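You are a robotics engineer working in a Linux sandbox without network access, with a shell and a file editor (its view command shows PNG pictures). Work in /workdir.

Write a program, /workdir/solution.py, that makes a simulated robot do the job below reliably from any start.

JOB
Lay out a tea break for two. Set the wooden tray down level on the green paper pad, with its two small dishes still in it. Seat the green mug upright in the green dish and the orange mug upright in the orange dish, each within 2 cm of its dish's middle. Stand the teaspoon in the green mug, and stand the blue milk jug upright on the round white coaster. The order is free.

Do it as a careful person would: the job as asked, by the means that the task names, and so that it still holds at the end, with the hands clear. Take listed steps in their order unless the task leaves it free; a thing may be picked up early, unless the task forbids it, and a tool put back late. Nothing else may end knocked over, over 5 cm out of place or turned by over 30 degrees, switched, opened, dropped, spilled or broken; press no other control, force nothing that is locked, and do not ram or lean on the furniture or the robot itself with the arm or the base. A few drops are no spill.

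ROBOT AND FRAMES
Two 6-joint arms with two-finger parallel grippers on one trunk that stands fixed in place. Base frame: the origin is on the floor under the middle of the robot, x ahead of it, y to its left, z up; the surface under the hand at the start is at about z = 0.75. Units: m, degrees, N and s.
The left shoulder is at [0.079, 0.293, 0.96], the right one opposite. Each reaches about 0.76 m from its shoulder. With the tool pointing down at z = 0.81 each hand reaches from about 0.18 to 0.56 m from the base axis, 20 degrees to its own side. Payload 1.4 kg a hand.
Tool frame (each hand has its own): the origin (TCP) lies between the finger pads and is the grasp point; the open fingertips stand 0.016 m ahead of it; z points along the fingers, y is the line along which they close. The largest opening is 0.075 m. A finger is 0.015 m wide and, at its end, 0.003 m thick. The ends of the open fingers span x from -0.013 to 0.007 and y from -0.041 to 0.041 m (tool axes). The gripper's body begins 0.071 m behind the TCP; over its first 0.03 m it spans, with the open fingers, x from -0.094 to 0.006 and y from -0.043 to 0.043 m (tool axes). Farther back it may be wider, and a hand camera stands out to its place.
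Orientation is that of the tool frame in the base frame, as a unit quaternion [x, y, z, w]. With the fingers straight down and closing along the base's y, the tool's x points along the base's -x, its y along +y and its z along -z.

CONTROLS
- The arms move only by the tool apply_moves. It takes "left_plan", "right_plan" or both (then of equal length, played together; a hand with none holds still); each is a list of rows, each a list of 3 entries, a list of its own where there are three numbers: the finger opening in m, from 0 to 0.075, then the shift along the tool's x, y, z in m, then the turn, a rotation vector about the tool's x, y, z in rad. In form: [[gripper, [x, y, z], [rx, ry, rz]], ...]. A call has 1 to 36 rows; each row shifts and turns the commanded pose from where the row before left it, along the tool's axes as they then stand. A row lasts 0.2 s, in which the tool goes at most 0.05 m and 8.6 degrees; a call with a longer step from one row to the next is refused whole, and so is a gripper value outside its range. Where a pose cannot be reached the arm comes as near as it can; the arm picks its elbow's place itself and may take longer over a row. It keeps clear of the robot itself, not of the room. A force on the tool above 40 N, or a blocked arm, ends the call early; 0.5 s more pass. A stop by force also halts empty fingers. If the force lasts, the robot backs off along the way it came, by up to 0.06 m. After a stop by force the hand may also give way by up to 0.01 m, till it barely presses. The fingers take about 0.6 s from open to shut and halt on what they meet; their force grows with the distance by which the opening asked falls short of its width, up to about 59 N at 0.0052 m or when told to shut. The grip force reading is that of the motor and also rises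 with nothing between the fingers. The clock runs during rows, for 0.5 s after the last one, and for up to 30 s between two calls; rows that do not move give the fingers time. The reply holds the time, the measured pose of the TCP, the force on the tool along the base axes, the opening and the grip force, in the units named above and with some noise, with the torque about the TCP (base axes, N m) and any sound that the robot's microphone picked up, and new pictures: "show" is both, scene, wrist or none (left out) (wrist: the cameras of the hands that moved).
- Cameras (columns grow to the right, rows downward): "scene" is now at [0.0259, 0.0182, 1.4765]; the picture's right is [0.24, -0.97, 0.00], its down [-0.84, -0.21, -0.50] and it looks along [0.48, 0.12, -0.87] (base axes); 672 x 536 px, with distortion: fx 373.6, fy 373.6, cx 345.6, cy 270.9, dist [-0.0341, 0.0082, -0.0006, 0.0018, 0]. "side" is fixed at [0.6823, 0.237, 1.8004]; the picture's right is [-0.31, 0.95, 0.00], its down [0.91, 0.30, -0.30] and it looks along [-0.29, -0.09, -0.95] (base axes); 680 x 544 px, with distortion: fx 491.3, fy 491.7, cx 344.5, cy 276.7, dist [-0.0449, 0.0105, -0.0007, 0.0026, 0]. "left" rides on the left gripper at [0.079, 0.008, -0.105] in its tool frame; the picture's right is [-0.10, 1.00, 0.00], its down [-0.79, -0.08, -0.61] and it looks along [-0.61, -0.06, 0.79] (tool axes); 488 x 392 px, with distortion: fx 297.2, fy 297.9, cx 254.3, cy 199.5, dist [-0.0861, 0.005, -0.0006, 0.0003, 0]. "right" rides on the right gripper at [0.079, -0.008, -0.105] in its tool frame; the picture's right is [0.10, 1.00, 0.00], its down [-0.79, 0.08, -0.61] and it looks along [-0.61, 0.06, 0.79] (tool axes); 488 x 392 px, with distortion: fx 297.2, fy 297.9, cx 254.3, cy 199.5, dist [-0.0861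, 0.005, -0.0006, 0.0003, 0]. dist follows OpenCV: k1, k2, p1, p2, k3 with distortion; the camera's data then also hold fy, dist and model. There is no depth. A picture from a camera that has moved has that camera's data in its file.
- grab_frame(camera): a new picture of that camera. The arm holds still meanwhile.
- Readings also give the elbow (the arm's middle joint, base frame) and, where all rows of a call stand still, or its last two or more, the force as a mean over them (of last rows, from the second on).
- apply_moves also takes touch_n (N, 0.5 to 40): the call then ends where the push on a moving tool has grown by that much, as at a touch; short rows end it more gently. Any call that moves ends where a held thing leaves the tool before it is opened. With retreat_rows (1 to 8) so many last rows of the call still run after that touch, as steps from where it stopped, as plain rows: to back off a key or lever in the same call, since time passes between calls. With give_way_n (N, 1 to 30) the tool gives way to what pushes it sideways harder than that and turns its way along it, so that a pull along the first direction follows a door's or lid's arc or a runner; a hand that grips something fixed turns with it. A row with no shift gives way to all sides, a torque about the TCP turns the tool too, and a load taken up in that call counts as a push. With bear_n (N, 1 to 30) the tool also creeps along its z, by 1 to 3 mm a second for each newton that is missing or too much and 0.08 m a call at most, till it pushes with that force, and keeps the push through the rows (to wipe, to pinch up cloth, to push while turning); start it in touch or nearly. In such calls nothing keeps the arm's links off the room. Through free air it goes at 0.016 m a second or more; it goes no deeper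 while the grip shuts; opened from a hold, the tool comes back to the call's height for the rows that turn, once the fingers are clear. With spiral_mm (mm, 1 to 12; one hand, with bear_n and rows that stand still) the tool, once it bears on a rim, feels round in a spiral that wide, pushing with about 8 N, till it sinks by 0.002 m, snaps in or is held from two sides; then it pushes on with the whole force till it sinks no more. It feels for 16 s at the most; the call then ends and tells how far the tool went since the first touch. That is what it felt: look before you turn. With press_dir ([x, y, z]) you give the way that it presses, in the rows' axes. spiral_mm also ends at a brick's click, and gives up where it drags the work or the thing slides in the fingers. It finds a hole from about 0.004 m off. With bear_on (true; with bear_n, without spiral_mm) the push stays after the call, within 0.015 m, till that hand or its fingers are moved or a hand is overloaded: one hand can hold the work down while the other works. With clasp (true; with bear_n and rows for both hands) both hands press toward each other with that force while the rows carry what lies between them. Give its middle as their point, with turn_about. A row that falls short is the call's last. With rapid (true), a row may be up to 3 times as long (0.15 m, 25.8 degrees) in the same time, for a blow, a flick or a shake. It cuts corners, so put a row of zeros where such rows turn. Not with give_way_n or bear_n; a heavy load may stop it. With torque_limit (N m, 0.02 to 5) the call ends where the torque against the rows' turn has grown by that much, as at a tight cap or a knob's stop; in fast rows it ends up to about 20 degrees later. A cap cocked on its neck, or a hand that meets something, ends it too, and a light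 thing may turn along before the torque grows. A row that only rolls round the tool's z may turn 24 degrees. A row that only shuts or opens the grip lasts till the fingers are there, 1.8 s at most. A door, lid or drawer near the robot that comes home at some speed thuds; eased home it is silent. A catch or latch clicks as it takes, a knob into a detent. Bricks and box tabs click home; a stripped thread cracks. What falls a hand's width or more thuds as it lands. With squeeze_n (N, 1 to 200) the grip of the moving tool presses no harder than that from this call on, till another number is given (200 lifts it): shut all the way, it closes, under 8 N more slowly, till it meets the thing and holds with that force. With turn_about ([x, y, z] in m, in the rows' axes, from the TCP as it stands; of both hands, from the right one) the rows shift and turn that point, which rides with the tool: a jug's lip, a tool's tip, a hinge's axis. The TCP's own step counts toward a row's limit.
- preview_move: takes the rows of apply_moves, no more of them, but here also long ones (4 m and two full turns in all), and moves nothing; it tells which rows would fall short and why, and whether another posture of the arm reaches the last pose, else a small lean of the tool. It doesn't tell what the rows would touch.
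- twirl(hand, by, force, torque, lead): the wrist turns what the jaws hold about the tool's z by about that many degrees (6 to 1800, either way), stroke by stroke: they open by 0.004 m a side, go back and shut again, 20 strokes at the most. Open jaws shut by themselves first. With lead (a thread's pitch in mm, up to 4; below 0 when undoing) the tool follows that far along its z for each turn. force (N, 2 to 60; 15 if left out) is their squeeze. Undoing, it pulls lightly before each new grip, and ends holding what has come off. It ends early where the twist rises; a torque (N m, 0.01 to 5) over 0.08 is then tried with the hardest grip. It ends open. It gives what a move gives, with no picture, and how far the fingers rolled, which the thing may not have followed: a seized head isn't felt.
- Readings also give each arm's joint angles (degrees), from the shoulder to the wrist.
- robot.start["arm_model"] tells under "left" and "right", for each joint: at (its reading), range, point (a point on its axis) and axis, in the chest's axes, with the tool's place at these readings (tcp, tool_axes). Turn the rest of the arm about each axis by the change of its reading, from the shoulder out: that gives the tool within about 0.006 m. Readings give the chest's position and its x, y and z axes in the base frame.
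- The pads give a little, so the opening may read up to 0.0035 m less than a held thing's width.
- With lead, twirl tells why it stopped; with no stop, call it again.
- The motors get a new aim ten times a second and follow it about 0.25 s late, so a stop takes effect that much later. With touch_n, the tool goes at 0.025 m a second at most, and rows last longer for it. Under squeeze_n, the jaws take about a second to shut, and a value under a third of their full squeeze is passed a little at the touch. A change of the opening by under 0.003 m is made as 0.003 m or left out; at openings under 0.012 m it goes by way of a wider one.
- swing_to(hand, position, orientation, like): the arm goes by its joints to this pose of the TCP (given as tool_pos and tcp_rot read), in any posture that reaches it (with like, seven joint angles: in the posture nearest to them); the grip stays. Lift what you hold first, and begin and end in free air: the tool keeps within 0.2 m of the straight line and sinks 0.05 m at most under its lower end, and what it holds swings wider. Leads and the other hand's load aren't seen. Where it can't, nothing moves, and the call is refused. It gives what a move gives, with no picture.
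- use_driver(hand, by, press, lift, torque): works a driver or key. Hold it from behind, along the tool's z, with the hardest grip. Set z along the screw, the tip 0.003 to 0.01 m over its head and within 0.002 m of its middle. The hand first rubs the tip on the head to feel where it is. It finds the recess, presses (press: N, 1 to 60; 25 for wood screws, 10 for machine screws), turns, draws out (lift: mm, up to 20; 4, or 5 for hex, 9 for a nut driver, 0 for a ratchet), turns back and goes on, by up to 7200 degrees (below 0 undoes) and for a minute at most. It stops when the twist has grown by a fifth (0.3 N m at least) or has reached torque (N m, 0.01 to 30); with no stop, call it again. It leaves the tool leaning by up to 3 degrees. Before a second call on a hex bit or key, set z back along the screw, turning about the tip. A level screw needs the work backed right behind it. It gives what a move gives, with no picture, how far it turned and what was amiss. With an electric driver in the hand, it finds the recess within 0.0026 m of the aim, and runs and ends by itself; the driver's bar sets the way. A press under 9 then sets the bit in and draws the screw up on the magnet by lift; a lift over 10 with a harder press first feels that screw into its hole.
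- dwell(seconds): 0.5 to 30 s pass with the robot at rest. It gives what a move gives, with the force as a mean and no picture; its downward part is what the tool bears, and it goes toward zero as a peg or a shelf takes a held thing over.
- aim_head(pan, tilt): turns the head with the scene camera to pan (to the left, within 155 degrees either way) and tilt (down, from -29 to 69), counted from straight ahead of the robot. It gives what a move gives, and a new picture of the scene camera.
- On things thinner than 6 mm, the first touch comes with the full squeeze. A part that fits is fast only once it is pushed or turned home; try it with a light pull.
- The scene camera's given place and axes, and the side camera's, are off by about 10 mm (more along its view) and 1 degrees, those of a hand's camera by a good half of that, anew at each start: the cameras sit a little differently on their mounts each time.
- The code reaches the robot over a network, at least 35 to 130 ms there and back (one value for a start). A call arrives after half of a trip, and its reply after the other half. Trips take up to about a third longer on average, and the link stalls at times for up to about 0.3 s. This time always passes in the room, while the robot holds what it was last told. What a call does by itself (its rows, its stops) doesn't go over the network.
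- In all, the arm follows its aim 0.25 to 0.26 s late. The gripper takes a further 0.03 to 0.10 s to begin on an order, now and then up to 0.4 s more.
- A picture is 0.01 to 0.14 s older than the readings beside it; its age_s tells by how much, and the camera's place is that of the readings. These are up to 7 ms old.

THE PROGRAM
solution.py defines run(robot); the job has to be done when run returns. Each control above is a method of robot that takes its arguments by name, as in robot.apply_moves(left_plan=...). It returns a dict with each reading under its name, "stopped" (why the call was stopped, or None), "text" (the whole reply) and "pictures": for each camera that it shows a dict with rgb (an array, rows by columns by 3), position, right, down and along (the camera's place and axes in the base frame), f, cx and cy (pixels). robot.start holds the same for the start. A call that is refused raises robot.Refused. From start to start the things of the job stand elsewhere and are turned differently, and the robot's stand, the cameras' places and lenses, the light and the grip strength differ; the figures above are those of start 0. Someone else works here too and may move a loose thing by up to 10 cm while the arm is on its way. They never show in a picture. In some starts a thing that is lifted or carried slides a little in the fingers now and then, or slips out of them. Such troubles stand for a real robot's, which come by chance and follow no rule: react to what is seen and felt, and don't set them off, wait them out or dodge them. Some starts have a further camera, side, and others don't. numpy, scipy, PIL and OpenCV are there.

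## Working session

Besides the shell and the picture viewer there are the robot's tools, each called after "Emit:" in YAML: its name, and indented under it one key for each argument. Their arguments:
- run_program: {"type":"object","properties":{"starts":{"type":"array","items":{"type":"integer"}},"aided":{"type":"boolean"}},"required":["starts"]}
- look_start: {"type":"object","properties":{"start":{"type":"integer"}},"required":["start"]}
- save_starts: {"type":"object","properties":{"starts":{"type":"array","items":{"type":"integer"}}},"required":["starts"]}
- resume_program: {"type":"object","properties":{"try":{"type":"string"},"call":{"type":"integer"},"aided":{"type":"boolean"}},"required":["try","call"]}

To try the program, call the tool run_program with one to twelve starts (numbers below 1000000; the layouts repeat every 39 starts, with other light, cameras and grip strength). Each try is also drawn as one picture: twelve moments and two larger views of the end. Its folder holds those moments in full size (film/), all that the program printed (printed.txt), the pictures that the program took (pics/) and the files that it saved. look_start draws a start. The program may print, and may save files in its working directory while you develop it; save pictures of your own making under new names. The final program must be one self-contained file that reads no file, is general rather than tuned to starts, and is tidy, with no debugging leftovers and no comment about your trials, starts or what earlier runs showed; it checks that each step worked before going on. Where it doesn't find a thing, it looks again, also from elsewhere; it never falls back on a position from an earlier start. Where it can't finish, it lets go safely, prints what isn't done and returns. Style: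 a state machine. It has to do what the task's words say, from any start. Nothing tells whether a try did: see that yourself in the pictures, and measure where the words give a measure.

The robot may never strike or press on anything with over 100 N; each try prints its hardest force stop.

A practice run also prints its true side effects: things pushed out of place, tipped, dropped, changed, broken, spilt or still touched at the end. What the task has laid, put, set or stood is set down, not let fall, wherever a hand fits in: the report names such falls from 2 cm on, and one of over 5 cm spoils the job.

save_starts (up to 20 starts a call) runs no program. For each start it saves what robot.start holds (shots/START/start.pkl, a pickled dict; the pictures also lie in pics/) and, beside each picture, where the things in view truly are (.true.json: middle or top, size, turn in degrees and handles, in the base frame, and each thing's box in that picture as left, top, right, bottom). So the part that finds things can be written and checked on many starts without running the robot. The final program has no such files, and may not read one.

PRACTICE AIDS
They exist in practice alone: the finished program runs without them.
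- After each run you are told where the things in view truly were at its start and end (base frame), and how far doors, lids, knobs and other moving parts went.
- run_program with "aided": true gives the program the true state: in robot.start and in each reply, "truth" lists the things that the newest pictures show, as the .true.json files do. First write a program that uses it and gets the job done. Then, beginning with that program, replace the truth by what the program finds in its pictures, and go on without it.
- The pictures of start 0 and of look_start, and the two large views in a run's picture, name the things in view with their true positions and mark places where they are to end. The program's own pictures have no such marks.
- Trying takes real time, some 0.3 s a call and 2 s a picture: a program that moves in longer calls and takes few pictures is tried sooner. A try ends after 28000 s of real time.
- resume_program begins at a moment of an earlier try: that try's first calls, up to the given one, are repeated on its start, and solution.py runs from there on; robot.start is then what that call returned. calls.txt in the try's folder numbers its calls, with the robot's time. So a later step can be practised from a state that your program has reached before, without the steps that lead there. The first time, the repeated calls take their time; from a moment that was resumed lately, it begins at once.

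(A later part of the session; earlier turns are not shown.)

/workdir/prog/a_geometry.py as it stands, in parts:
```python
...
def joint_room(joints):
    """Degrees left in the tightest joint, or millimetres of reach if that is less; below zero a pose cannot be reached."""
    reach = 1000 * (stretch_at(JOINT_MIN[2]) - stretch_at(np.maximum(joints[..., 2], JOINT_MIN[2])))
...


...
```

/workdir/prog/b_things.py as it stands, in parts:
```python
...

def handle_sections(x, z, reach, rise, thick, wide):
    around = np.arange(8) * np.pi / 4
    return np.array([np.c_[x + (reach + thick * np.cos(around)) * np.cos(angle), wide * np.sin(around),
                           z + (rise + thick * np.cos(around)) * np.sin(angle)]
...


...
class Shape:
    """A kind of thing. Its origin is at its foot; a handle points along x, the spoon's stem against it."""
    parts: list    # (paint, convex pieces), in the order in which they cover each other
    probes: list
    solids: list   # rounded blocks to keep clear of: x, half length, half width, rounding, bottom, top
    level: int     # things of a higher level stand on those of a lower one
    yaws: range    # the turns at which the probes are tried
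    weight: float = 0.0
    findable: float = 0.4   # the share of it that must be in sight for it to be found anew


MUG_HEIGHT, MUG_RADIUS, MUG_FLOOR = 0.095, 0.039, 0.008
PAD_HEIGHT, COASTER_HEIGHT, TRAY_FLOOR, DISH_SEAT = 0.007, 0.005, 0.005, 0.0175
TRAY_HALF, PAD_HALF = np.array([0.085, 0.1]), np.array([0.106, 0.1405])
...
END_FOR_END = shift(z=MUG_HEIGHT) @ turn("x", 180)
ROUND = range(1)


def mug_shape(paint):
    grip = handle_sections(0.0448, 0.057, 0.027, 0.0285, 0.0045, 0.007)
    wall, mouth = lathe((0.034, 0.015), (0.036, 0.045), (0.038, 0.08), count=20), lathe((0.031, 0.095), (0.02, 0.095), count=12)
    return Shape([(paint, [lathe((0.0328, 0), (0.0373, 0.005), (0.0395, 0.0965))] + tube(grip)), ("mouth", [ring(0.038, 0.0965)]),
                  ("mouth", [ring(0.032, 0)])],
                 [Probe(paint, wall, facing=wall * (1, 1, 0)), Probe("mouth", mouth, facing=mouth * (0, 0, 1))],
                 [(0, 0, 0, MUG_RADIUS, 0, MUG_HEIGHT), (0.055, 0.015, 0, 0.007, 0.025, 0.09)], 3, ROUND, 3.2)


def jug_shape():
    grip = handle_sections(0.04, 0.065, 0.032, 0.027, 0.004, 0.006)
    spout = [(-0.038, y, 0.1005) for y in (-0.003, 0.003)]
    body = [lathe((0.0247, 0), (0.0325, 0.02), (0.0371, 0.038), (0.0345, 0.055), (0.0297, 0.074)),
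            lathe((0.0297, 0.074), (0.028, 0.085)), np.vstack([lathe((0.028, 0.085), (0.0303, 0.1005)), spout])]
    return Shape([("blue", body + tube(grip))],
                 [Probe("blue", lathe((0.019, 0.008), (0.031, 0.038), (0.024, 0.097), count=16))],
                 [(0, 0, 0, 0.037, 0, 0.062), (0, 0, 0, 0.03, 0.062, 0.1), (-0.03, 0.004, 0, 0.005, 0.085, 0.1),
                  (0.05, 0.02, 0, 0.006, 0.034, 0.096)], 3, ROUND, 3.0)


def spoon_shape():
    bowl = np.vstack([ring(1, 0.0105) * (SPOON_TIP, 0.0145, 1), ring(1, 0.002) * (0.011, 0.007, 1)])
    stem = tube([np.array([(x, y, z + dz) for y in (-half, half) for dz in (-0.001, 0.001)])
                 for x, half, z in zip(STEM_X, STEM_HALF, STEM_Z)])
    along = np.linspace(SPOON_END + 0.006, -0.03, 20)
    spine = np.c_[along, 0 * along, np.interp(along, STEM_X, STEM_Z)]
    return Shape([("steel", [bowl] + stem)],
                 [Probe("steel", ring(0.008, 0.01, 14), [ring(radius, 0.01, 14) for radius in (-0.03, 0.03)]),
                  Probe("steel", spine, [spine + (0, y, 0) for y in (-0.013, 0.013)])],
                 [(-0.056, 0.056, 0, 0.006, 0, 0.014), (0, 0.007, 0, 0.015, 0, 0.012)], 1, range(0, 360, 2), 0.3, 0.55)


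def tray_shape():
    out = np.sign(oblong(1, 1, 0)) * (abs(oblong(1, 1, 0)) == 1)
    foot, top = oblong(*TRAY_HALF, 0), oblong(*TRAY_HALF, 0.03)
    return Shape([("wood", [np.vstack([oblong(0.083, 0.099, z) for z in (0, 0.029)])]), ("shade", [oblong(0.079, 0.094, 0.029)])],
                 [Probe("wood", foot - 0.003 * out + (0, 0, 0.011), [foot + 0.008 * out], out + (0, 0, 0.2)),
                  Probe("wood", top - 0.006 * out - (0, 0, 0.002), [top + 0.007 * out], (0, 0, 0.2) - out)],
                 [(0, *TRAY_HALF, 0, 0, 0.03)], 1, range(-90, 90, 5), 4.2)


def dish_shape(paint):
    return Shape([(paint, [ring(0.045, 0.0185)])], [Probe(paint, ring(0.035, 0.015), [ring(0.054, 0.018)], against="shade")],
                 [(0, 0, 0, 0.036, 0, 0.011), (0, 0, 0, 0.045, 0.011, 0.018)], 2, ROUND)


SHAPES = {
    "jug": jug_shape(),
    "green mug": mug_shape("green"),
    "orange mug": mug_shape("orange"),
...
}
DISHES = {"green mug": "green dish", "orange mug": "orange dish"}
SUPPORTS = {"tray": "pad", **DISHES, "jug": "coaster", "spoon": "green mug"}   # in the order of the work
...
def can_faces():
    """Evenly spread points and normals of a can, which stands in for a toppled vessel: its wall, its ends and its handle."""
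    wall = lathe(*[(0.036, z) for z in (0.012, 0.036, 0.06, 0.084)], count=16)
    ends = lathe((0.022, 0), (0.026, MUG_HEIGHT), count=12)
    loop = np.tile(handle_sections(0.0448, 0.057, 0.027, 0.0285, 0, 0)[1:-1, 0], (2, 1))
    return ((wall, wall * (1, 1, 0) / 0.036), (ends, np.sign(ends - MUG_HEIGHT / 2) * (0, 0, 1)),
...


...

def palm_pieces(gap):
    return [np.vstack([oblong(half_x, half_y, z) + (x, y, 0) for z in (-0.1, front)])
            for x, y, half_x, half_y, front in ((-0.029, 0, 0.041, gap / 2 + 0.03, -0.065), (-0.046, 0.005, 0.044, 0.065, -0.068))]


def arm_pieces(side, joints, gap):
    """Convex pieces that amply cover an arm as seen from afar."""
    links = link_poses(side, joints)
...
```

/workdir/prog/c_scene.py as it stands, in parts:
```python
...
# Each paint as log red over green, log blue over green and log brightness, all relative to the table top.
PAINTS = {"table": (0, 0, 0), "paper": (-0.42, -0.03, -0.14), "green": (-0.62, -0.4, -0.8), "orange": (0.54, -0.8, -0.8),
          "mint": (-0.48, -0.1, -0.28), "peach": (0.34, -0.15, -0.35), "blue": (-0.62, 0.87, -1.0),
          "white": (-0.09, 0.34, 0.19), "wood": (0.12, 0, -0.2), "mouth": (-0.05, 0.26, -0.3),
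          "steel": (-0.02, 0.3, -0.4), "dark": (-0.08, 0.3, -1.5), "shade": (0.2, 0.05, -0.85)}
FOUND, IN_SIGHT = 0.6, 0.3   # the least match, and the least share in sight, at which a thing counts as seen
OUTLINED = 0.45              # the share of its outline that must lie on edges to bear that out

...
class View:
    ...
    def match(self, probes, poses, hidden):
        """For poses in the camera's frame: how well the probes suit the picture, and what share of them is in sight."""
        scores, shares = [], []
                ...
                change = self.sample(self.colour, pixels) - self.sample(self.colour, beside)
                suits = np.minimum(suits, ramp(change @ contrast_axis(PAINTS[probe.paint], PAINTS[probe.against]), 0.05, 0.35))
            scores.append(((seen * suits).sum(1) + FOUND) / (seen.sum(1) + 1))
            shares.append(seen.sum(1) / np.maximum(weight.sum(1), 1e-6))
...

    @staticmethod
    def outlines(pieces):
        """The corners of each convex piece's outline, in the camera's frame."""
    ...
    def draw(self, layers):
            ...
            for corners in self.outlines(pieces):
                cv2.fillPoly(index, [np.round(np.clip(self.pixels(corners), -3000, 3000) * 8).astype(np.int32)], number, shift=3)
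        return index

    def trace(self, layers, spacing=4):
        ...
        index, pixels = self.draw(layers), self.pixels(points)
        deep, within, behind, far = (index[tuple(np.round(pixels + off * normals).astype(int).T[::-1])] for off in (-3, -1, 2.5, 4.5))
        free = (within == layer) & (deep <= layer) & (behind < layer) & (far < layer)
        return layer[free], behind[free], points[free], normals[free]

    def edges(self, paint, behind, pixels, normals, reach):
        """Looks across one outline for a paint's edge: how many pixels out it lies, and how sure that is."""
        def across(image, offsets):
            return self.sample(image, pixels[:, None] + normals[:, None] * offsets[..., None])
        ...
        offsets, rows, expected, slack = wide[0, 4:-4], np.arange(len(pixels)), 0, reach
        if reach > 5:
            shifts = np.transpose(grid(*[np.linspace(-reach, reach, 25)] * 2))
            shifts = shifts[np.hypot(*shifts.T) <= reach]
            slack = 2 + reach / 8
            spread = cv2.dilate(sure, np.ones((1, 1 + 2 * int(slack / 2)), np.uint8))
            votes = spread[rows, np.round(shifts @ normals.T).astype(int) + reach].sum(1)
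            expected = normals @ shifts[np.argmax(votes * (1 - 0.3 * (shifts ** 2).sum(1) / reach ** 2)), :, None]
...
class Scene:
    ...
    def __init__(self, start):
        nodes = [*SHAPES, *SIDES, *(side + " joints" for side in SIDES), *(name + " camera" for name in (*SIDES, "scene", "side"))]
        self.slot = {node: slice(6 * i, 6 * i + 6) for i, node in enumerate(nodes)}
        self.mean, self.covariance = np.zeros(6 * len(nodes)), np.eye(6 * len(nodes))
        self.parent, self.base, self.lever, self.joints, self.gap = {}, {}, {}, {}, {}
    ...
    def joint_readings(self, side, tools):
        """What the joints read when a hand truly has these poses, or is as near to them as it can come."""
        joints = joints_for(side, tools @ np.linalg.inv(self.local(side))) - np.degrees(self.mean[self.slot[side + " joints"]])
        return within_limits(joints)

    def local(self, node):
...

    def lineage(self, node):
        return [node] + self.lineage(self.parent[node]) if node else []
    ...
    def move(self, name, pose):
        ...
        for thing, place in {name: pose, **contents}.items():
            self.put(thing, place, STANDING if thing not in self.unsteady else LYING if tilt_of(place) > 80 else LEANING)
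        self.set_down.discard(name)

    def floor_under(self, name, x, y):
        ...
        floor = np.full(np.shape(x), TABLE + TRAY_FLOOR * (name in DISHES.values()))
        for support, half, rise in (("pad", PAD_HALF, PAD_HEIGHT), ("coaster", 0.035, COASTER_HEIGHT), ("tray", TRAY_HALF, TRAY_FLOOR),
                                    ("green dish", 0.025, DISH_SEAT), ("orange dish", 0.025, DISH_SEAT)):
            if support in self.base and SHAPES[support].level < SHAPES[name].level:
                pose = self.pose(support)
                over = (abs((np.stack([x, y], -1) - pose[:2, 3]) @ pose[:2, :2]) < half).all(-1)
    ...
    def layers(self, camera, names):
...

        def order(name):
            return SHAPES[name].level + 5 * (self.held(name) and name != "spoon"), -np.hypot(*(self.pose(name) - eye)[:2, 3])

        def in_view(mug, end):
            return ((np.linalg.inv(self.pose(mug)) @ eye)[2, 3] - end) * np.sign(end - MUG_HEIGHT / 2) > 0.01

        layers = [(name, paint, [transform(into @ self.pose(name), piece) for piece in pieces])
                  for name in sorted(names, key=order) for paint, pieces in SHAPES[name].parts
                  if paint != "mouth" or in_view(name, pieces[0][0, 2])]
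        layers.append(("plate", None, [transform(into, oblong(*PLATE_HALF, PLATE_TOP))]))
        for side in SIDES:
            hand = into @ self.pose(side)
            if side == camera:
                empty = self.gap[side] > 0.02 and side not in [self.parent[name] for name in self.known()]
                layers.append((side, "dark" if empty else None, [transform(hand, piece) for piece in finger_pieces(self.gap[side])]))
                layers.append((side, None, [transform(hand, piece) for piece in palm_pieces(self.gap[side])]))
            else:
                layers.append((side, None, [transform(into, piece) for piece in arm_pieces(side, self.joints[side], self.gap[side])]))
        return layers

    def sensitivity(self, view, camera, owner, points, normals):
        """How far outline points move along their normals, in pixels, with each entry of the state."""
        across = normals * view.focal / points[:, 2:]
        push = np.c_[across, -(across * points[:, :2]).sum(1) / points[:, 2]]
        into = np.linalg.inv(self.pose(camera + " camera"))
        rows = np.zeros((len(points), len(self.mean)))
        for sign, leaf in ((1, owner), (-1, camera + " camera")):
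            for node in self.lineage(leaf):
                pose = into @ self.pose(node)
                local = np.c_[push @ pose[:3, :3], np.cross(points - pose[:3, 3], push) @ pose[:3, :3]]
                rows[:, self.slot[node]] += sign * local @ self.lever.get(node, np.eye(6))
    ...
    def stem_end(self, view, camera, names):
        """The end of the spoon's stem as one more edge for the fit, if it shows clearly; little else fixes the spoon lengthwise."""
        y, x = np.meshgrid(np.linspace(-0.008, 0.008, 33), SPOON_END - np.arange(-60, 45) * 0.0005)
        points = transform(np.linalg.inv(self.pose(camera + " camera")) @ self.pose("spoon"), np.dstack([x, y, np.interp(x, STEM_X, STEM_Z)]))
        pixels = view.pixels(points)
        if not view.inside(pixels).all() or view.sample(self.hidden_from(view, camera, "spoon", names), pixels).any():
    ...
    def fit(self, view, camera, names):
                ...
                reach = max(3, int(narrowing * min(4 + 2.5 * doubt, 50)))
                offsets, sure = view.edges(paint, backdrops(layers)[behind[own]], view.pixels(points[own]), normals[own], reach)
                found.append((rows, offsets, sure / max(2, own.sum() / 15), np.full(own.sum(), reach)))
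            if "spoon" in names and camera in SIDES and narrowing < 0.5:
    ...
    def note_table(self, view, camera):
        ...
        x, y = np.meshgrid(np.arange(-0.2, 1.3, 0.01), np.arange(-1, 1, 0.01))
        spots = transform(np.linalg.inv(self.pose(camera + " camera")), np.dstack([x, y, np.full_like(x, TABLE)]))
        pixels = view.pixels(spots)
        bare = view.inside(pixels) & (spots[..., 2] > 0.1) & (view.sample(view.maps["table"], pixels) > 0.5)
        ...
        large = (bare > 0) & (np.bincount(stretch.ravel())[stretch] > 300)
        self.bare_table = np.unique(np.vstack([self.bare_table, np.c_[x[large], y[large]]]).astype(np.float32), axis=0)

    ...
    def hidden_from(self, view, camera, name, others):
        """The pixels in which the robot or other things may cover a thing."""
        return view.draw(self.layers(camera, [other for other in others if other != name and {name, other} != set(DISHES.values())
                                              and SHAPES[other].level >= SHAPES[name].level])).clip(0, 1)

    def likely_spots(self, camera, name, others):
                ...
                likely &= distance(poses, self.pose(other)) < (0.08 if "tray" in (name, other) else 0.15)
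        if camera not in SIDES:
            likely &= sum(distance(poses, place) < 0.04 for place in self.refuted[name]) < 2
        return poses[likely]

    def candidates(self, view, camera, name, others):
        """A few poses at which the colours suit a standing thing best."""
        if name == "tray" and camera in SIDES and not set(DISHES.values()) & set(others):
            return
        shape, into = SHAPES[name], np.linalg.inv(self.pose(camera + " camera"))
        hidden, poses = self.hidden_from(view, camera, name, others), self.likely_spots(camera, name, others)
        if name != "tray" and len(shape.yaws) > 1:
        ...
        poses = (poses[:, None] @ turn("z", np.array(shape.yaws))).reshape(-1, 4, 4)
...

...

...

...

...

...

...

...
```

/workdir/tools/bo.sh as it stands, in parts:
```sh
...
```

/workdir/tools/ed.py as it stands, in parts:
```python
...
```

```bash
cd /workdir && sp(){ awk '/^approach.*spoon/{on=1} on' runs/020_start$1/notes.txt | awk '/^  L/{printf "%s", $0; next} /^(survey|carry|set_down)/{printf " |%s",substr($1,1,3); next} {printf "\n%s",$0}' | sed 's/  */ /g; s/\[ /[/g; s/ t0\/0//g; s/ y0//g; s/gm?\?([^)]*)//g' | cut -c1-300; echo; }; for n in 66 60 77; do echo == $n; sp $n; done; sp 40 | head -6
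```

```text
== 66

approach c107 t195 spoon* r [249 -520 1020] gap26.2 cost2.0 tilt49 L47ri sp(2 2 -1 t1/0) L48ri sp(1 0 -1 y-1 t1/0) 
drag c111 t203 spoon* r [727 -219 797] gap34.3 |sur L49sc sp(2 2 0 t0/5) 
approach c119 t226 spoon* r [249 -519 1019] gap0.0 cost1.0 tilt40 L50ri sp(2 0 0 y-2 t0/5) L51ri sp(3 3 0 t0/5) L52ri sp(3 -3 0 y-8 t0/5) L53ri sp(5 2 0 y-4 t0/5) 
drag c127 t242 spoon* r [682 -320 803] gap33.9 |sur L54sc sp(2 2 0 y-1 t0/18) 
approach c135 t266 spoon* r [248 -518 1017] gap0.0 cost2.1 tilt39 L55ri sp(2 2 0 y-2 t0/18) L56ri sp(2 1 0 y-3 t0/18) 
grasp c139 t275 spoon* r [655 -259 800] gap33.9 off[-1 1 -42 0 0 -1] L57ri sp?(2 1 0 y-3 t0/18) MISSING ['spoon']
back_off c141 t278 spoon* r [678 -271 767] gap33.9 off[0 1 0 0 0 0] |sur L58sc sp(2 1 0 y-1 t0/18) MISSING []
approach c146 t290 spoon* r [248 -519 1017] gap33.9 cost3.1 tilt39 L59ri sp(2 2 0 y-2 t0/18) L60ri sp(2 1 0 y-2 t0/18) L61ri sp(2 0 0 y-3 t0/18) 
grasp c152 t301 spoon* r [658 -262 799] gap33.9 off[-4 0 -39 0 0 -1] L62ri sp(2 0 0 y-3 t0/18) 
lift c156 t309 spoon* r [683 -272 764] gap5.9 off[0 0 0 0 0 0] L63ri  sp?(5 1 0 y-3 t2/18) |car L64sc  sp?(7 -6 -1 y-3 t0/19) L65ri  sp?(7 -6 -1 y-3 t0/19) |set L66ri  sp?(6 -6 -2 y-3 t0/19) 
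let_go c164 t321 spoon* r [469 -327 766] gap5.9 off[3 0 -1] L67ri sp(6 -4 -1 y1 t0/3) |sur L68sc sp(5 -4 -1 t0/3) 
approach c170 t332 spoon r [249 -519 1018] gap25.9 cost0.6 tilt0 L69ri sp(3 -3 -1 y-1 t1/3) L70ri sp(2 -5 -1 y-1 t1/3) 
grasp c174 t339 spoon r [488 -362 806] gap33.9 off[1 2 -40 0 0 0] L71ri sp(4 -4 -1 t1/3) 
lift c178 t347 spoon r [483 -364 764] gap8.0 off[-1 0 0 0 5 0] L72ri  sp?(3 -2 -4 y1 t4/4) |car L73sc  sp?(2 0 2 y14 t89/86) L74ri  sp?(2 0 2 y14 t89/86) L75ri  sp?(4 -1 1 y-155 t90/87) |set L76ri  sp?(2 -1 0 y68 t90/87) L77ri  sp?(1 0 0 y-78 t90/87) 
let_go c191 t369 spoon r [475 37 916] gap8.0 off[1 0 1] L78ri sp?(-19 4 8 y106 t90/68) MISSING ['spoon'] |sur L79sc sp(-19 3 8 y108 t90/68) MISSING []
finish c197 t382 

== 60

approach c103 t205 spoon* r [248 -519 1022] gap26.8 cost4.5 tilt40 L45ri sp(8 0 0 y3) L46ri sp(4 13 0 y3 t0/18) 
back_off c107 t213 spoon* r [646 -294 799] gap33.6 off[-66 21 17 2 0 2] |sur L47sc sp(4 13 0 y3 t0/18) 
approach c112 t226 spoon* r [249 -520 1019] gap33.6 cost2.0 tilt5 L48ri sp(6 6 0 y1 t0/18) L49ri sp(7 5 0 t0/18) 
grasp c116 t237 spoon* r [597 -273 810] gap33.6 off[-1 0 -43 0 0 -1] L50ri sp(6 5 0 y1 t0/18) 
lift c120 t245 spoon* r [595 -275 769] gap6.0 off[0 0 0 0 0 0] L51ri  sp?(7 5 2 y-1 t2/23) |car L52sc  sp?(7 3 0 y-1 t0/25) L53ri  sp?(7 4 0 y-1 t0/25) |set L54ri  sp?(6 4 0 y-1 t0/25) L55ri  sp?(7 3 0 y-1 t0/25) 
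let_go c130 t259 spoon* r [498 -286 768] gap6.0 off[0 0 0] L56ri sp(4 5 0 y3 t0/13) |sur L57sc sp(4 5 0 y3 t0/13) 
approach c136 t273 spoon r [249 -519 1018] gap26.0 cost0.7 tilt0 L58ri sp(5 5 0 y3 t0/13) L59ri sp(5 5 0 y3 t0/13) 
grasp c140 t283 spoon r [500 -255 809] gap34.0 off[0 0 -42 0 0 0] L60ri sp(5 6 0 y2 t0/13) 
lift c144 t293 spoon r [503 -254 767] gap8.0 off[-1 0 0 0 5 0] L61ri  sp?(4 6 -4 y3 t4/14) |car L62sc  sp?(3 2 3 y63 t90/86) L63ri  sp?(3 2 3 y63 t90/86) L64ri  sp?(3 2 3 y-98 t90/87) |set L65ri  sp?(2 1 3 y86 t90/86) L66ri  sp?(2 1 2 y-87 t90/87) 
let_go c157 t317 spoon r [413 17 916] gap8.0 off[1 0 0] L67ri sp?(-21 -1 9 y89 t92/69) MISSING ['spoon'] |sur L68sc sp(-21 -2 9 y89 t92/69) MISSING []
finish c163 t331 

== 77

approach c104 t191 spoon* r [251 -520 1019] gap28.1 cost4.0 tilt40 L46ri sp(2 5 0 y1) L47ri sp(2 6 0 y2) L48ri sp(3 6 -1 y2) L49ri sp(3 7 -1 y2) 
grasp c112 t203 spoon* r [656 -285 798] gap34.0 off[-4 0 -38 0 0 1] L50ri sp(3 7 -1 y2) L51ri sp(3 7 -1 y2) L52ri sp(4 7 0 y2) 
lift c120 t216 spoon* r [678 -266 767] gap2.1 off[0 -3 0 -10 -1 -11] L53ri  sp?(5 9 -3 y-5 t2/98) |car L54sc  sp?(4 -7 -4 y-5 t0/94) L55ri  sp?(4 -7 -4 y-5 t0/94) |set L56ri  sp?(4 -6 -3 y-5 t0/95) 
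let_go c129 t233 spoon* r [442 -404 768] gap2.1 off[0 0 1] L57ri sp?(15 -6 0 y-14 t0/5) |sur L58sc sp(4 -1 0 y-1 t0/5) 
approach c135 t245 spoon r [251 -519 1019] gap22.1 cost0.7 tilt9 L59ri sp(3 1 0 y1 t0/5) L60ri sp(4 1 0 y1 t0/5) 
grasp c139 t252 spoon r [445 -445 808] gap34.0 off[2 1 -41 0 0 0] L61ri sp(4 0 0 y1 t0/5) 
lift c143 t261 spoon r [440 -442 769] gap8.0 off[-1 0 0 0 5 0] L62ri  sp?(3 0 -1 y1 t4/4) |car L63sc  sp?(4 5 0 t90/85) L64ri  sp?(4 5 0 t90/85) L65ri  sp?(5 3 0 y147 t90/86) |set L66ri  sp?(4 2 3 y69 t89/86) L67ri  sp?(5 3 1 y-54 t91/87) MISSING ['green mug'] L68ri  sp?(5 4 1 y63 t90/86) 
let_go c158 t288 spoon r [354 -33 915] gap8.0 off[0 0 -1] L69ri sp?(-3 -20 8 y164 t94/71) MISSING ['green mug', 'spoon'] |sur L70sc sp?(-5 -24 7 y62 t90/71) MISSING ['green dish', 'spoon']
search c164 t301 L71si sp?(-5 -26 7 y19 t90/71) L72le sp?(-5 -25 7 y35 t90/71) L73sc sp(-5 -25 7 y23 t90/71) MISSING ['green dish'] L74ri sp?(-5 -25 7 y11 t90/71) L75sc sp(-5 -25 7 y59 t90/71) L76le sp?(-5 -25 7 y59 t90/71) L77sc sp(-5 -25 7 y71 t90/71) L78ri sp?(-5 -25 7 y71 t90/71) L79sc sp(-5 -25
finish c181 t342 


approach c115 t221 spoon r [252 -520 1020] gap26.8 cost1.2 tilt29 L50ri sp(-8 2 1 y-4) L51ri sp(-8 2 1 y-3) 
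grasp c119 t228 spoon r [570 -361 805] gap33.8 off[-2 2 -40 0 0 0] L52ri sp?(-8 2 1 y-3) MISSING ['spoon']
back_off c121 t231 spoon r [588 -356 768] gap33.8 off[0 -1 0 0 0 0] |sur L53sc sp(-8 -2 0 y-2) MISSING []
approach c126 t243 spoon r [251 -519 1022] gap33.8 cost2.0 tilt29 L54ri sp(-6 2 0 y-3) L55ri sp(-5 2 0 y-2) 
grasp c130 t252 spoon r [582 -358 804] gap33.8 off[-1 2 -41 0 0 0] L56ri sp(-4 2 0 y-2) 
```

```bash
cd /workdir && tail -n 8 runs/020_start77/notes.txt | cut -c1-150; OMP_NUM_THREADS=1 python3 tools/show.py 020_start40 52 020_start66 57 020_start77 67 70
```

```text
  L74ri sp?(-5 -25 7 y11 t90/71) 
  L75sc sp(-5 -25 7 y59 t90/71) 
  L76le sp?(-5 -25 7 y59 t90/71) 
  L77sc sp(-5 -25 7 y71 t90/71) 
  L78ri sp?(-5 -25 7 y71 t90/71) 
  L79sc sp(-5 -25 7 y81 t90/71) 
  L80le sp?(-5 -25 7 y65 t90/71) MISSING []
finish c181 t342 
```

View /workdir/out/m1.png

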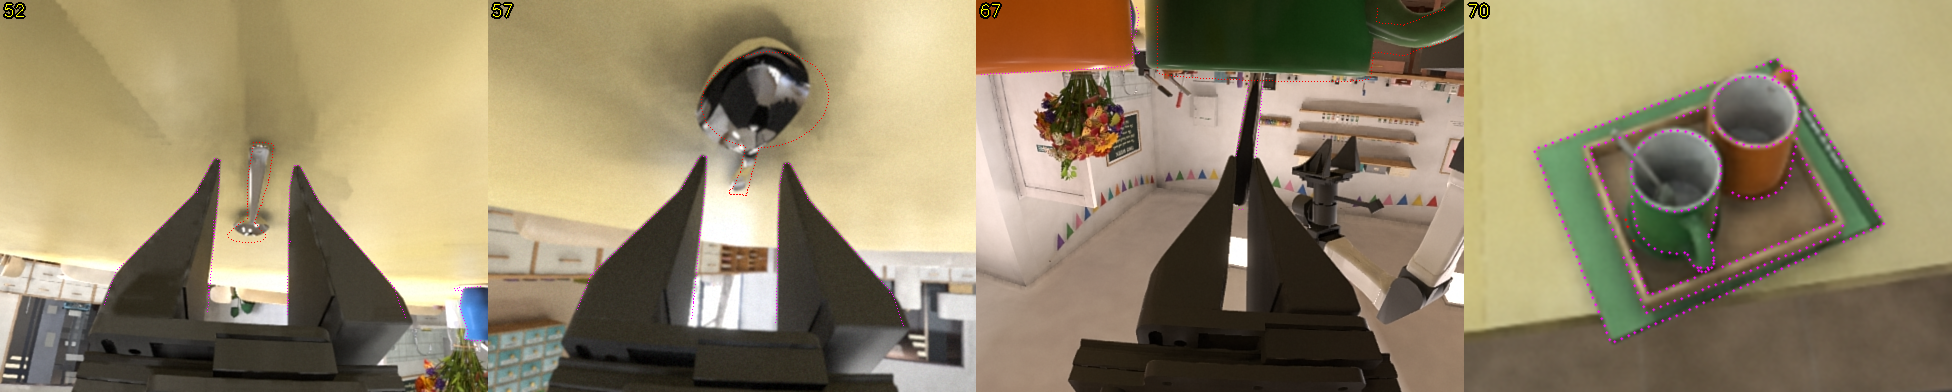

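```bash
cd /workdir && python3 - <<'E'
import sys; sys.path.insert(0,'tools')
from ed import *
sub('c','''        for mug in others:
            if DISHES.get(mug) == name and not self.held(mug) and distance(self.pose(mug), self.pose(name)) < 0.03:
                return self.judge(view, camera, mug, others) or None   # the mug covers and shades its dish
''','''        for mug in self.known():
            if DISHES.get(mug) == name and not self.held(mug) and distance(self.pose(mug), self.pose(name)) < 0.03:
                covered = mug in others and self.judge(view, camera, mug, others)
                return True if covered else None
''')
sub('c','''        self.missing = (self.missing | set(sought)) - shown
''','''        self.missing = (self.missing | set(sought)) - shown
        if camera in SIDES:
            self.refuted.update({name: [] for name in shown})
''')
E
awk 'length>120' prog/*.py | wc -l; awk 'length>130' prog/*.py | wc -l; python3 -m pyflakes --version; python3 -m pycodestyle --version; python3 -m black --version; for n in 55 40 43; do tools/bo.sh 020_start$n | cut -c1-260; done
```

```text
54
17
== 020_start55
approach >> L13le gm(1 -2 0) >> back_off c31 t72 green mug l [414 207 871] gap40.2 off[47 9 -38 0 0 -1]
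== 020_start40
approach >> L16le gm(8 2 0 y-2) ju?(15 -3 0 y-3) sp?(-17 -8 0 y-3) >> back_off c37 t79 green mug l [410 312 872] gap39.6 off[8 68 -42 1 0 3]
grasp >> L52ri sp?(-8 2 1 y-3) MISSING ['spoon'] >> back_off c121 t231 spoon r [588 -356 768] gap33.8 off[0 -1 0 0 0 0]
== 020_start43
approach >> L13ri gm(-4 -3 0 y1) >> back_off c32 t73 green mug r [380 74 869] gap39.5 off[-4 -94 -37 -1 -1 -4]
python3.13: No module named pyflakes
python3.13: No module named pycodestyle
python3.13: No module named black
```

```bash
cd /workdir && cp -r prog /tmp/prog_pretidy && awk 'length>120{print FILENAME":"FNR}' prog/*.py | tr '\n' ' '; python3 - <<'E'
import ast,glob,re,collections
src='\n'.join(open(f).read() for f in sorted(glob.glob('prog/*.py'))); t=ast.parse(src)
words=collections.Counter(re.findall(r'[A-Za-z_]\w*',src))
defs=set()
for n in ast.walk(t):
    if isinstance(n,(ast.FunctionDef,ast.ClassDef)): defs.add(n.name)
    if isinstance(n,ast.Name) and isinstance(n.ctx,ast.Store): defs.add(n.id)
    if isinstance(n,ast.alias): defs.add(n.asname or n.name)
    if isinstance(n,ast.Attribute) and isinstance(n.ctx,ast.Store): defs.add(n.attr)
print('\nunused',[d for d in defs if words[d]<2])
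for f in ast.walk(t):
    if isinstance(f,ast.FunctionDef):
        st={n.id for n in ast.walk(f) if isinstance(n,ast.Name) and isinstance(n.ctx,ast.Store)}|{a.arg for a in f.args.args}
        ld={n.id for n in ast.walk(f) if isinstance(n,ast.Name) and isinstance(n.ctx,ast.Load)}
        if st-ld-{'_','self'}: print(f.name,st-ld)
E
```

```text
prog/a_geometry.py:142 prog/b_things.py:65 prog/b_things.py:66 prog/b_things.py:98 prog/b_things.py:105 prog/b_things.py:148 prog/b_things.py:165 prog/c_scene.py:4 prog/c_scene.py:93 prog/c_scene.py:113 prog/c_scene.py:134 prog/c_scene.py:196 prog/c_scene.py:249 prog/c_scene.py:307 prog/c_scene.py:313 prog/c_scene.py:327 prog/c_scene.py:340 prog/c_scene.py:343 prog/c_scene.py:360 prog/c_scene.py:362 prog/c_scene.py:390 prog/c_scene.py:432 prog/c_scene.py:474 prog/c_scene.py:476 prog/c_scene.py:519 prog/c_scene.py:523 prog/c_scene.py:535 prog/c_scene.py:548 prog/c_scene.py:553 prog/c_scene.py:560 prog/c_scene.py:589 prog/d_planner.py:53 prog/d_planner.py:63 prog/d_planner.py:78 prog/d_planner.py:83 prog/d_planner.py:90 prog/d_planner.py:145 prog/d_planner.py:158 prog/d_planner.py:166 prog/d_planner.py:170 prog/d_planner.py:219 prog/d_planner.py:248 prog/d_planner.py:256 prog/d_planner.py:285 prog/d_planner.py:302 prog/d_planner.py:334 prog/d_planner.py:342 prog/d_planner.py:346 prog/d_planner.py:354 prog/d_planner.py:365 prog/d_planner.py:367 prog/e_arm.py:41 prog/e_arm.py:52 prog/f_job.py:81 
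unused ['run']
```

```bash
cd /workdir && python3 - <<'E'
import sys; sys.path.insert(0,'tools')
from ed import *
# ---- a
sub('a','''    """Degrees left in the tightest joint, or millimetres of reach if that is less; below zero a pose cannot be reached."""''',
'''    """Degrees left in the tightest joint, or millimetres of reach if that is less. Below zero is out of reach."""''')
# ---- b
between('b','def mug_shape(paint):','def jug_shape():','''def mug_shape(paint):
    body = lathe((0.0328, 0), (0.0373, 0.005), (0.0395, 0.0965))
    wall = lathe((0.034, 0.015), (0.036, 0.045), (0.038, 0.08), count=20)
    mouth = lathe((0.031, 0.095), (0.02, 0.095), count=12)
    return Shape(
        parts=[(paint, [body] + tube(handle_sections(*MUG_HANDLE, 0.0045, 0.007))),
               ("mouth", [ring(0.038, 0.0965)]), ("mouth", [ring(0.032, 0)])],   # the foot is as pale as the inside
        probes=[Probe(paint, wall, facing=wall * (1, 1, 0)), Probe("mouth", mouth, facing=mouth * (0, 0, 1))],
        solids=[(0, 0, 0, MUG_RADIUS, 0, MUG_HEIGHT), (0.055, 0.015, 0, 0.007, 0.025, 0.09)],
        level=3, weight=3.2)


''')
between('b','def jug_shape():','DISHES = {','''def jug_shape():
    spout = [(-0.038, y, 0.1005) for y in (-0.003, 0.003)]
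    body = [lathe((0.0247, 0), (0.0325, 0.02), (0.0371, 0.038), (0.0345, 0.055), (0.0297, 0.074)),
            lathe((0.0297, 0.074), (0.028, 0.085)), np.vstack([lathe((0.028, 0.085), (0.0303, 0.1005)), spout])]
    return Shape(
        parts=[("blue", body + tube(handle_sections(0.04, 0.065, 0.032, 0.027, 0.004, 0.006)))],
        probes=[Probe("blue", lathe((0.019, 0.008), (0.031, 0.038), (0.024, 0.097), count=16))],
        solids=[(0, 0, 0, 0.037, 0, 0.062), (0, 0, 0, 0.03, 0.062, 0.1), (-0.03, 0.004, 0, 0.005, 0.085, 0.1),
                (0.05, 0.02, 0, 0.006, 0.034, 0.096)],
        level=3, weight=3.0)


def spoon_shape():
    bowl = np.vstack([ring(1, 0.0105) * (SPOON_TIP, 0.0145, 1), ring(1, 0.002) * (0.011, 0.007, 1)])
    stem = tube([np.array([(x, y, z + dz) for y in (-half, half) for dz in (-0.001, 0.001)])
                 for x, half, z in zip(STEM_X, STEM_HALF, STEM_Z)])
    along = np.linspace(SPOON_END + 0.006, -0.03, 20)
    spine = np.c_[along, 0 * along, np.interp(along, STEM_X, STEM_Z)]
    return Shape(
        parts=[("steel", [bowl] + stem)],
        probes=[Probe("steel", ring(0.008, 0.01, 14), [ring(radius, 0.01, 14) for radius in (-0.03, 0.03)]),
                Probe("steel", spine, [spine + (0, y, 0) for y in (-0.013, 0.013)])],
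        solids=[(-0.056, 0.056, 0, 0.006, 0, 0.014), (0, 0.007, 0, 0.015, 0, 0.012)],
        level=1, yaws=range(0, 360, 2), weight=0.3, findable=0.55)


def tray_shape():
    out = np.sign(oblong(1, 1, 0)) * (abs(oblong(1, 1, 0)) == 1)
    foot, top = oblong(*TRAY_HALF, 0), oblong(*TRAY_HALF, 0.03)
    return Shape(
        parts=[("wood", [np.vstack([oblong(0.083, 0.099, z) for z in (0, 0.029)])]),
               ("shade", [oblong(0.079, 0.094, 0.029)])],
        probes=[Probe("wood", foot - 0.003 * out + (0, 0, 0.011), [foot + 0.008 * out], out + (0, 0, 0.2)),
                Probe("wood", top - 0.006 * out - (0, 0, 0.002), [top + 0.007 * out], (0, 0, 0.2) - out)],
        solids=[(0, *TRAY_HALF, 0, 0, 0.03)],
        level=1, yaws=range(-90, 90, 5), weight=4.2)


def dish_shape(paint):
    return Shape(
        parts=[(paint, [ring(0.045, 0.0185)])],
        probes=[Probe(paint, ring(0.035, 0.015), [ring(0.054, 0.018)], against="shade")],
        solids=[(0, 0, 0, 0.036, 0, 0.011), (0, 0, 0, 0.045, 0.011, 0.018)],
        level=2)


def pad_shape():
    return Shape(
        parts=[("paper", [oblong(*PAD_HALF + 0.001, PAD_HEIGHT)])],
        probes=[Probe("paper", ring(0.098, PAD_HEIGHT, 24)),
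                Probe("paper", oblong(*PAD_HALF - 0.011, PAD_HEIGHT), [oblong(*PAD_HALF + 0.011, PAD_HEIGHT)])],
        solids=[(0, *PAD_HALF, 0, 0, PAD_HEIGHT)],
        level=0, yaws=range(-90, 90, 4))


def coaster_shape():
    return Shape(
        parts=[("white", [ring(0.047, COASTER_HEIGHT)])],
        probes=[Probe("white", ring(0.04, COASTER_HEIGHT), [ring(0.056, COASTER_HEIGHT)])],
        solids=[(0, 0, 0, 0.047, 0, COASTER_HEIGHT)],
        level=0)


SHAPES = {"jug": jug_shape(), "green mug": mug_shape("green"), "orange mug": mug_shape("orange"),
          "green dish": dish_shape("mint"), "orange dish": dish_shape("peach"), "tray": tray_shape(),
          "pad": pad_shape(), "coaster": coaster_shape(), "spoon": spoon_shape()}
''')
between('b','    parts: list    # (paint','MUG_HEIGHT, MUG_RADIUS','''    parts: list              # (paint, convex pieces), in the order in which they cover each other
    probes: list
    solids: list             # rounded blocks to keep clear of: x, half length, half width, rounding, bottom, top
    level: int               # things of a higher level stand on those of a lower one
    yaws: range = range(1)   # the turns at which the probes are tried
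    weight: float = 0.0
    findable: float = 0.4    # the share of it that must be in sight for it to be found anew


''')
sub('b','ROUND = range(1)\n','')
sub('b','PAD_HEIGHT, COASTER_HEIGHT, TRAY_FLOOR, DISH_SEAT =','MUG_HANDLE = (0.0448, 0.057, 0.027, 0.0285)\nPAD_HEIGHT, COASTER_HEIGHT, TRAY_FLOOR, DISH_SEAT =')
sub('b','''def handle_sections(x, z, reach, rise, thick, wide):
''','''def handle_sections(x, z, reach, rise, thick, wide):
    """Cross-sections of a handle that loops round (x, z)."""
''')
sub('b','''    """Evenly spread points and normals of a can, which stands in for a toppled vessel: its wall, its ends and its handle."""''',
'''    """Points and normals on the wall, ends and handle of a can that stands in for a toppled vessel."""''')
sub('b','handle_sections(0.0448, 0.057, 0.027, 0.0285, 0, 0)','handle_sections(*MUG_HANDLE, 0, 0)')
between('b','def palm_pieces(gap):','def arm_pieces','''def palm_pieces(gap):
    blocks = ((-0.029, 0, 0.041, gap / 2 + 0.03, -0.065), (-0.046, 0.005, 0.044, 0.065, -0.068))
    return [np.vstack([oblong(half_x, half_y, z) + (x, y, 0) for z in (-0.1, front)])
            for x, y, half_x, half_y, front in blocks]


''')
# ---- c
between('c','PAINTS = {','FOUND, IN_SIGHT','''PAINTS = {"table": (0, 0, 0), "paper": (-0.42, -0.03, -0.14), "green": (-0.62, -0.4, -0.8),
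          "orange": (0.54, -0.8, -0.8), "mint": (-0.48, -0.1, -0.28), "peach": (0.34, -0.15, -0.35),
          "blue": (-0.62, 0.87, -1.0), "white": (-0.09, 0.34, 0.19), "wood": (0.12, 0, -0.2),
          "mouth": (-0.05, 0.26, -0.3), "steel": (-0.02, 0.3, -0.4), "dark": (-0.08, 0.3, -1.5),
          "shade": (0.2, 0.05, -0.85)}
''')
sub('c','''        """For poses in the camera's frame: how well the probes suit the picture, and what share of them is in sight."""''','''        """For poses in the camera's frame: how well the probes suit the picture, and the share of them in sight."""''')
sub('c','''                suits = np.minimum(suits, ramp(change @ contrast_axis(PAINTS[probe.paint], PAINTS[probe.against]), 0.05, 0.35))
''','''                contrast = change @ contrast_axis(PAINTS[probe.paint], PAINTS[probe.against])
                suits = np.minimum(suits, ramp(contrast, 0.05, 0.35))
''')
sub('c','''                cv2.fillPoly(index, [np.round(np.clip(self.pixels(corners), -3000, 3000) * 8).astype(np.int32)], number, shift=3)
''','''                eighths = np.round(np.clip(self.pixels(corners), -3000, 3000) * 8).astype(np.int32)
                cv2.fillPoly(index, [eighths], number, shift=3)
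''')
sub('c','''        deep, within, behind, far = (index[tuple(np.round(pixels + off * normals).astype(int).T[::-1])] for off in (-3, -1, 2.5, 4.5))
''','''        deep, within, behind, far = (index[tuple(np.round(pixels + off * normals).astype(int).T[::-1])]
                                     for off in (-3, -1, 2.5, 4.5))
''')
sub('c','''        if reach > 5:
            shifts''','''        if reach > 5:   # the whole outline votes on where it has shifted to
            shifts''')
sub('c','''            spread = cv2.dilate(sure, np.ones((1, 1 + 2 * int(slack / 2)), np.uint8))
            votes = spread[rows,''','''            widened = cv2.dilate(sure, np.ones((1, 1 + 2 * int(slack / 2)), np.uint8))
            votes = widened[rows,''')
sub('c','''        nodes = [*SHAPES, *SIDES, *(side + " joints" for side in SIDES), *(name + " camera" for name in (*SIDES, "scene", "side"))]
''','''        nodes = [*SHAPES, *SIDES, *(side + " joints" for side in SIDES),
                 *(name + " camera" for name in (*SIDES, "scene", "side"))]
''')
sub('c','''        joints = joints_for(side, tools @ np.linalg.inv(self.local(side))) - np.degrees(self.mean[self.slot[side + " joints"]])
        return within_limits(joints)
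''','''        errors = np.degrees(self.mean[self.slot[side + " joints"]])
        return within_limits(joints_for(side, tools @ np.linalg.inv(self.local(side))) - errors)
''')
sub('c','''            self.put(thing, place, STANDING if thing not in self.unsteady else LYING if tilt_of(place) > 80 else LEANING)
''','''            toppled = LYING if tilt_of(place) > 80 else LEANING
            self.put(thing, place, toppled if thing in self.unsteady else STANDING)
''')
sub('c','''        for support, half, rise in (("pad", PAD_HALF, PAD_HEIGHT), ("coaster", 0.035, COASTER_HEIGHT), ("tray", TRAY_HALF, TRAY_FLOOR),
                                    ("green dish", 0.025, DISH_SEAT), ("orange dish", 0.025, DISH_SEAT)):
''','''        for support, half, rise in (("pad", PAD_HALF, PAD_HEIGHT), ("coaster", 0.035, COASTER_HEIGHT),
                                    ("tray", TRAY_HALF, TRAY_FLOOR), ("green dish", 0.025, DISH_SEAT),
                                    ("orange dish", 0.025, DISH_SEAT)):
''')
between('c','        def order(name):','    def sensitivity','''        def order(name):
            above_all = self.held(name) and name != "spoon"
            return above_all, SHAPES[name].level, -np.hypot(*(self.pose(name) - eye)[:2, 3])

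        def end_in_view(mug, height):
            return ((np.linalg.inv(self.pose(mug)) @ eye)[2, 3] - height) * np.sign(height - MUG_HEIGHT / 2) > 0.01

        def layer(owner, paint, pose, pieces):
            return owner, paint, [transform(into @ pose, piece) for piece in pieces]

        layers = [layer(name, paint, self.pose(name), pieces)
                  for name in sorted(names, key=order) for paint, pieces in SHAPES[name].parts
                  if paint != "mouth" or end_in_view(name, pieces[0][0, 2])]
        layers.append(layer("plate", None, np.eye(4), [oblong(*PLATE_HALF, PLATE_TOP)]))
        for side, gap in self.gap.items():
            if side == camera:
                empty = gap > 0.02 and side not in [self.parent[name] for name in self.known()]
                layers.append(layer(side, "dark" if empty else None, self.pose(side), finger_pieces(gap)))
                layers.append(layer(side, None, self.pose(side), palm_pieces(gap)))
            else:
                layers.append(layer(side, None, np.eye(4), arm_pieces(side, self.joints[side], gap)))
        return layers

''')
sub('c','''        """The end of the spoon's stem as one more edge for the fit, if it shows clearly; little else fixes the spoon lengthwise."""''',
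'''        """The end of the spoon's stem as one more edge, if it shows clearly; little else fixes it lengthwise."""''')
sub('c','''        points = transform(np.linalg.inv(self.pose(camera + " camera")) @ self.pose("spoon"), np.dstack([x, y, np.interp(x, STEM_X, STEM_Z)]))
''','''        points = transform(self.seen_from(camera, self.pose("spoon")), np.dstack([x, y, np.interp(x, STEM_X, STEM_Z)]))
''')
sub('c','''    def lineage(self, node):''','''    def seen_from(self, camera, poses):
        return np.linalg.inv(self.pose(camera + " camera")) @ poses

    def lineage(self, node):''')
sub('c','''        into = np.linalg.inv(self.pose(camera + " camera"))
        rows = np.zeros((len(points), len(self.mean)))''','''        rows = np.zeros((len(points), len(self.mean)))''')
sub('c','''                pose = into @ self.pose(node)
''','''                pose = self.seen_from(camera, self.pose(node))
''')
sub('c','''                offsets, sure = view.edges(paint, backdrops(layers)[behind[own]], view.pixels(points[own]), normals[own], reach)
''','''                offsets, sure = view.edges(paint, backdrops(layers)[behind[own]], points[own], normals[own], reach)
''')
sub('c','''                offsets, sure = view.edges(paint, backdrops(layers)[behind[own]], view.pixels(points[own]), normals[own], 5)
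''','''                offsets, sure = view.edges(paint, backdrops(layers)[behind[own]], points[own], normals[own], 5)
''')
sub('c','''    def edges(self, paint, behind, pixels, normals, reach):
        """Looks across one outline for a paint's edge: how many pixels out it lies, and how sure that is."""
''','''    def edges(self, paint, behind, points, normals, reach):
        """Looks across one outline for a paint's edge: how many pixels out it lies, and how sure that is."""
        pixels = self.pixels(points)

''')
sub('c','''        spots = transform(np.linalg.inv(self.pose(camera + " camera")), np.dstack([x, y, np.full_like(x, TABLE)]))
''','''        spots = transform(self.seen_from(camera, shift(z=TABLE)), np.dstack([x, y, 0 * x]))
''')
sub('c','''        self.bare_table = np.unique(np.vstack([self.bare_table, np.c_[x[large], y[large]]]).astype(np.float32), axis=0)''','''        self.bare_table = np.unique(np.vstack([self.bare_table, np.c_[x[large], y[large]]]).astype(np.float32), axis=0)''')
sub('c','''        return view.draw(self.layers(camera, [other for other in others if other != name and {name, other} != set(DISHES.values())
                                              and SHAPES[other].level >= SHAPES[name].level])).clip(0, 1)
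''','''        covering = [other for other in others if other != name and {name, other} != set(DISHES.values())
                    and SHAPES[other].level >= SHAPES[name].level]
        return view.draw(self.layers(camera, covering)).clip(0, 1)
''')
between('c','    def candidates(self','    def search(self','''    def candidates(self, view, camera, name, others):
        """A few poses at which the colours suit a standing thing best."""
        if name == "tray" and camera in SIDES and not set(DISHES.values()) & set(others):
            return
        shape = SHAPES[name]
        hidden, poses = self.hidden_from(view, camera, name, others), self.likely_spots(camera, name, others)
        if name != "tray" and len(shape.yaws) > 1:   # the first probe is round, and narrows the places down
            poses = poses[view.ranking(shape.probes[:1], self.seen_from(camera, poses), hidden)[:300]]
        poses = (poses[:, None] @ turn("z", np.array(shape.yaws))).reshape(-1, 4, 4)
        poses = poses[view.ranking(shape.probes, self.seen_from(camera, poses), hidden)]
        for _ in range(3):
            if len(poses):
                score, share = view.match(shape.probes, self.seen_from(camera, poses[:1]), hidden)
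                if score[0] > FOUND and share[0] > shape.findable:
                    yield poses[0]
                poses = poses[distance(poses, poses[0]) > 0.05]

    def toppled_candidates(self, view, camera, name, others):
        """For each of several ways to lean or lie, the pose in which a vessel covers the most of its paint."""
        wall = self.paint_gain(view, camera, name, others)
        ends = (view.maps["mouth"] - 0.3) * (wall != 0) if name in DISHES else wall
        spots = self.likely_spots(camera, name, others)[::3]
        if not len(spots):
            return
        near = spots[distance(spots, spots[view.coverage(self.seen_from(camera, spots), wall).argmax()]) < 0.07]
        for tilt, roll in ((20, 0), (40, 0), (65, 0), (89, 65), (89, -65)):   # lying, it rests on its handle
            middle = 0.038 * np.sin(np.radians(tilt)) + MUG_HEIGHT / 2 * np.cos(np.radians(tilt))
            attitudes = turn("z", np.arange(0, 360, 12)) @ turn("y", tilt) @ turn("z", roll) @ shift(z=-MUG_HEIGHT / 2)
            poses = (near[:, None] @ shift(z=middle) @ attitudes).reshape(-1, 4, 4)
            scores = view.coverage(self.seen_from(camera, poses), wall, ends, wall * (roll != 0))
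            if scores.max() > 5:
                yield poses[scores.argmax()]
                if roll:
                    yield poses[scores.argmax()] @ END_FOR_END

''')
between('c','    @staticmethod\n    def ranks','    def paint_gain','')
sub('c','''    @staticmethod
    def outlines(pieces):''','''    def ranking(self, probes, poses, hidden):
        """The indices of the poses, from the best match down. A match counts for less if little of it is in sight."""
        parts = [part for part in np.array_split(poses, 1 + len(poses) // 4000) if len(part)]
        results = [self.match(probes, part, hidden) for part in parts]
        return np.argsort(np.concatenate([[]] + [(0.3 - score) * np.sqrt(share) for score, share in results]))

    def coverage(self, poses, *gains):
        """For poses of a can in the camera's frame: the sum of one map over each of its faces."""
        total = 0
        for (points, normals), gain in zip(can_faces(), gains):
            points, normals = transform(poses, points), normals @ np.swapaxes(poses[:, :3, :3], 1, 2)
            area, pixels = -(normals * points).sum(2) / np.linalg.norm(points, axis=2), self.pixels(points)
            total += (area.clip(0) * self.inside(pixels) * (points[..., 2] > 0.03) * self.sample(gain, pixels)).sum(1)
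        return total

    @staticmethod
    def outlines(pieces):''')
sub('c','''        """For each pixel: above zero if a vessel's paint stands out there, below if not, and zero where it would be hidden."""''',
'''        """For each pixel: above zero if a vessel's paint stands out there, below if not, zero where it is hidden."""''')
between('c','        (paint, pieces), gain = SHAPES','        settled =','''        (paint, pieces), gain = SHAPES[name].parts[0], self.paint_gain(view, camera, name, others)
        pose, angles = self.seen_from(camera, self.pose(name)), np.arange(0, 360, 10)
        masks = (view.draw([(name, paint, [transform(turned, piece) for piece in pieces])])
                 for turned in pose @ turn("z", angles))
        areas = np.array([gain[mask > 0].sum() for mask in masks]) * (pose[2, 3] / view.focal[0]) ** 2
''')
sub('c','''        """True if the picture shows the thing in its place, False if it shows that it is not there, None if it cannot tell."""''',
'''        """True if the picture shows the thing in its place, False if it is not there, None if there is no telling."""''')
sub('c','''        score, share = view.match(SHAPES[name].probes, np.linalg.inv(self.pose(camera + " camera")) @ self.pose(name)[None],
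''','''        score, share = view.match(SHAPES[name].probes, self.seen_from(camera, self.pose(name)[None]),
''')
sub('c','''        pose = np.linalg.inv(self.pose("scene camera")) @ shift(*self.pose("green mug")[:3, 3])
''','''        pose = self.seen_from("scene", shift(*self.pose("green mug")[:3, 3]))
''')
sub('c','''        names = [name for name in self.known() if name not in self.missing and not (name == "spoon" and self.parent[name])]
''','''        names = [name for name in self.known()
                 if name not in self.missing and not (name == "spoon" and self.parent[name])]
''')
sub('c','''        if camera not in SIDES:
            self.base[camera + " camera"] = view.given_pose''','''        if camera not in SIDES:
            self.base[camera + " camera"] = view.given_pose''')
sub('c','''            for name in set(gone) & set(wanted) if camera in SIDES else ():
                self.refuted[name].append(self.pose(name))
''','''            if camera in SIDES:
                for name in set(gone) & set(wanted):
                    self.refuted[name].append(self.pose(name))
''')
E
awk 'length>120{print FILENAME":"FNR": "$0}' prog/[abc]*.py
```

```text
(no output)
```

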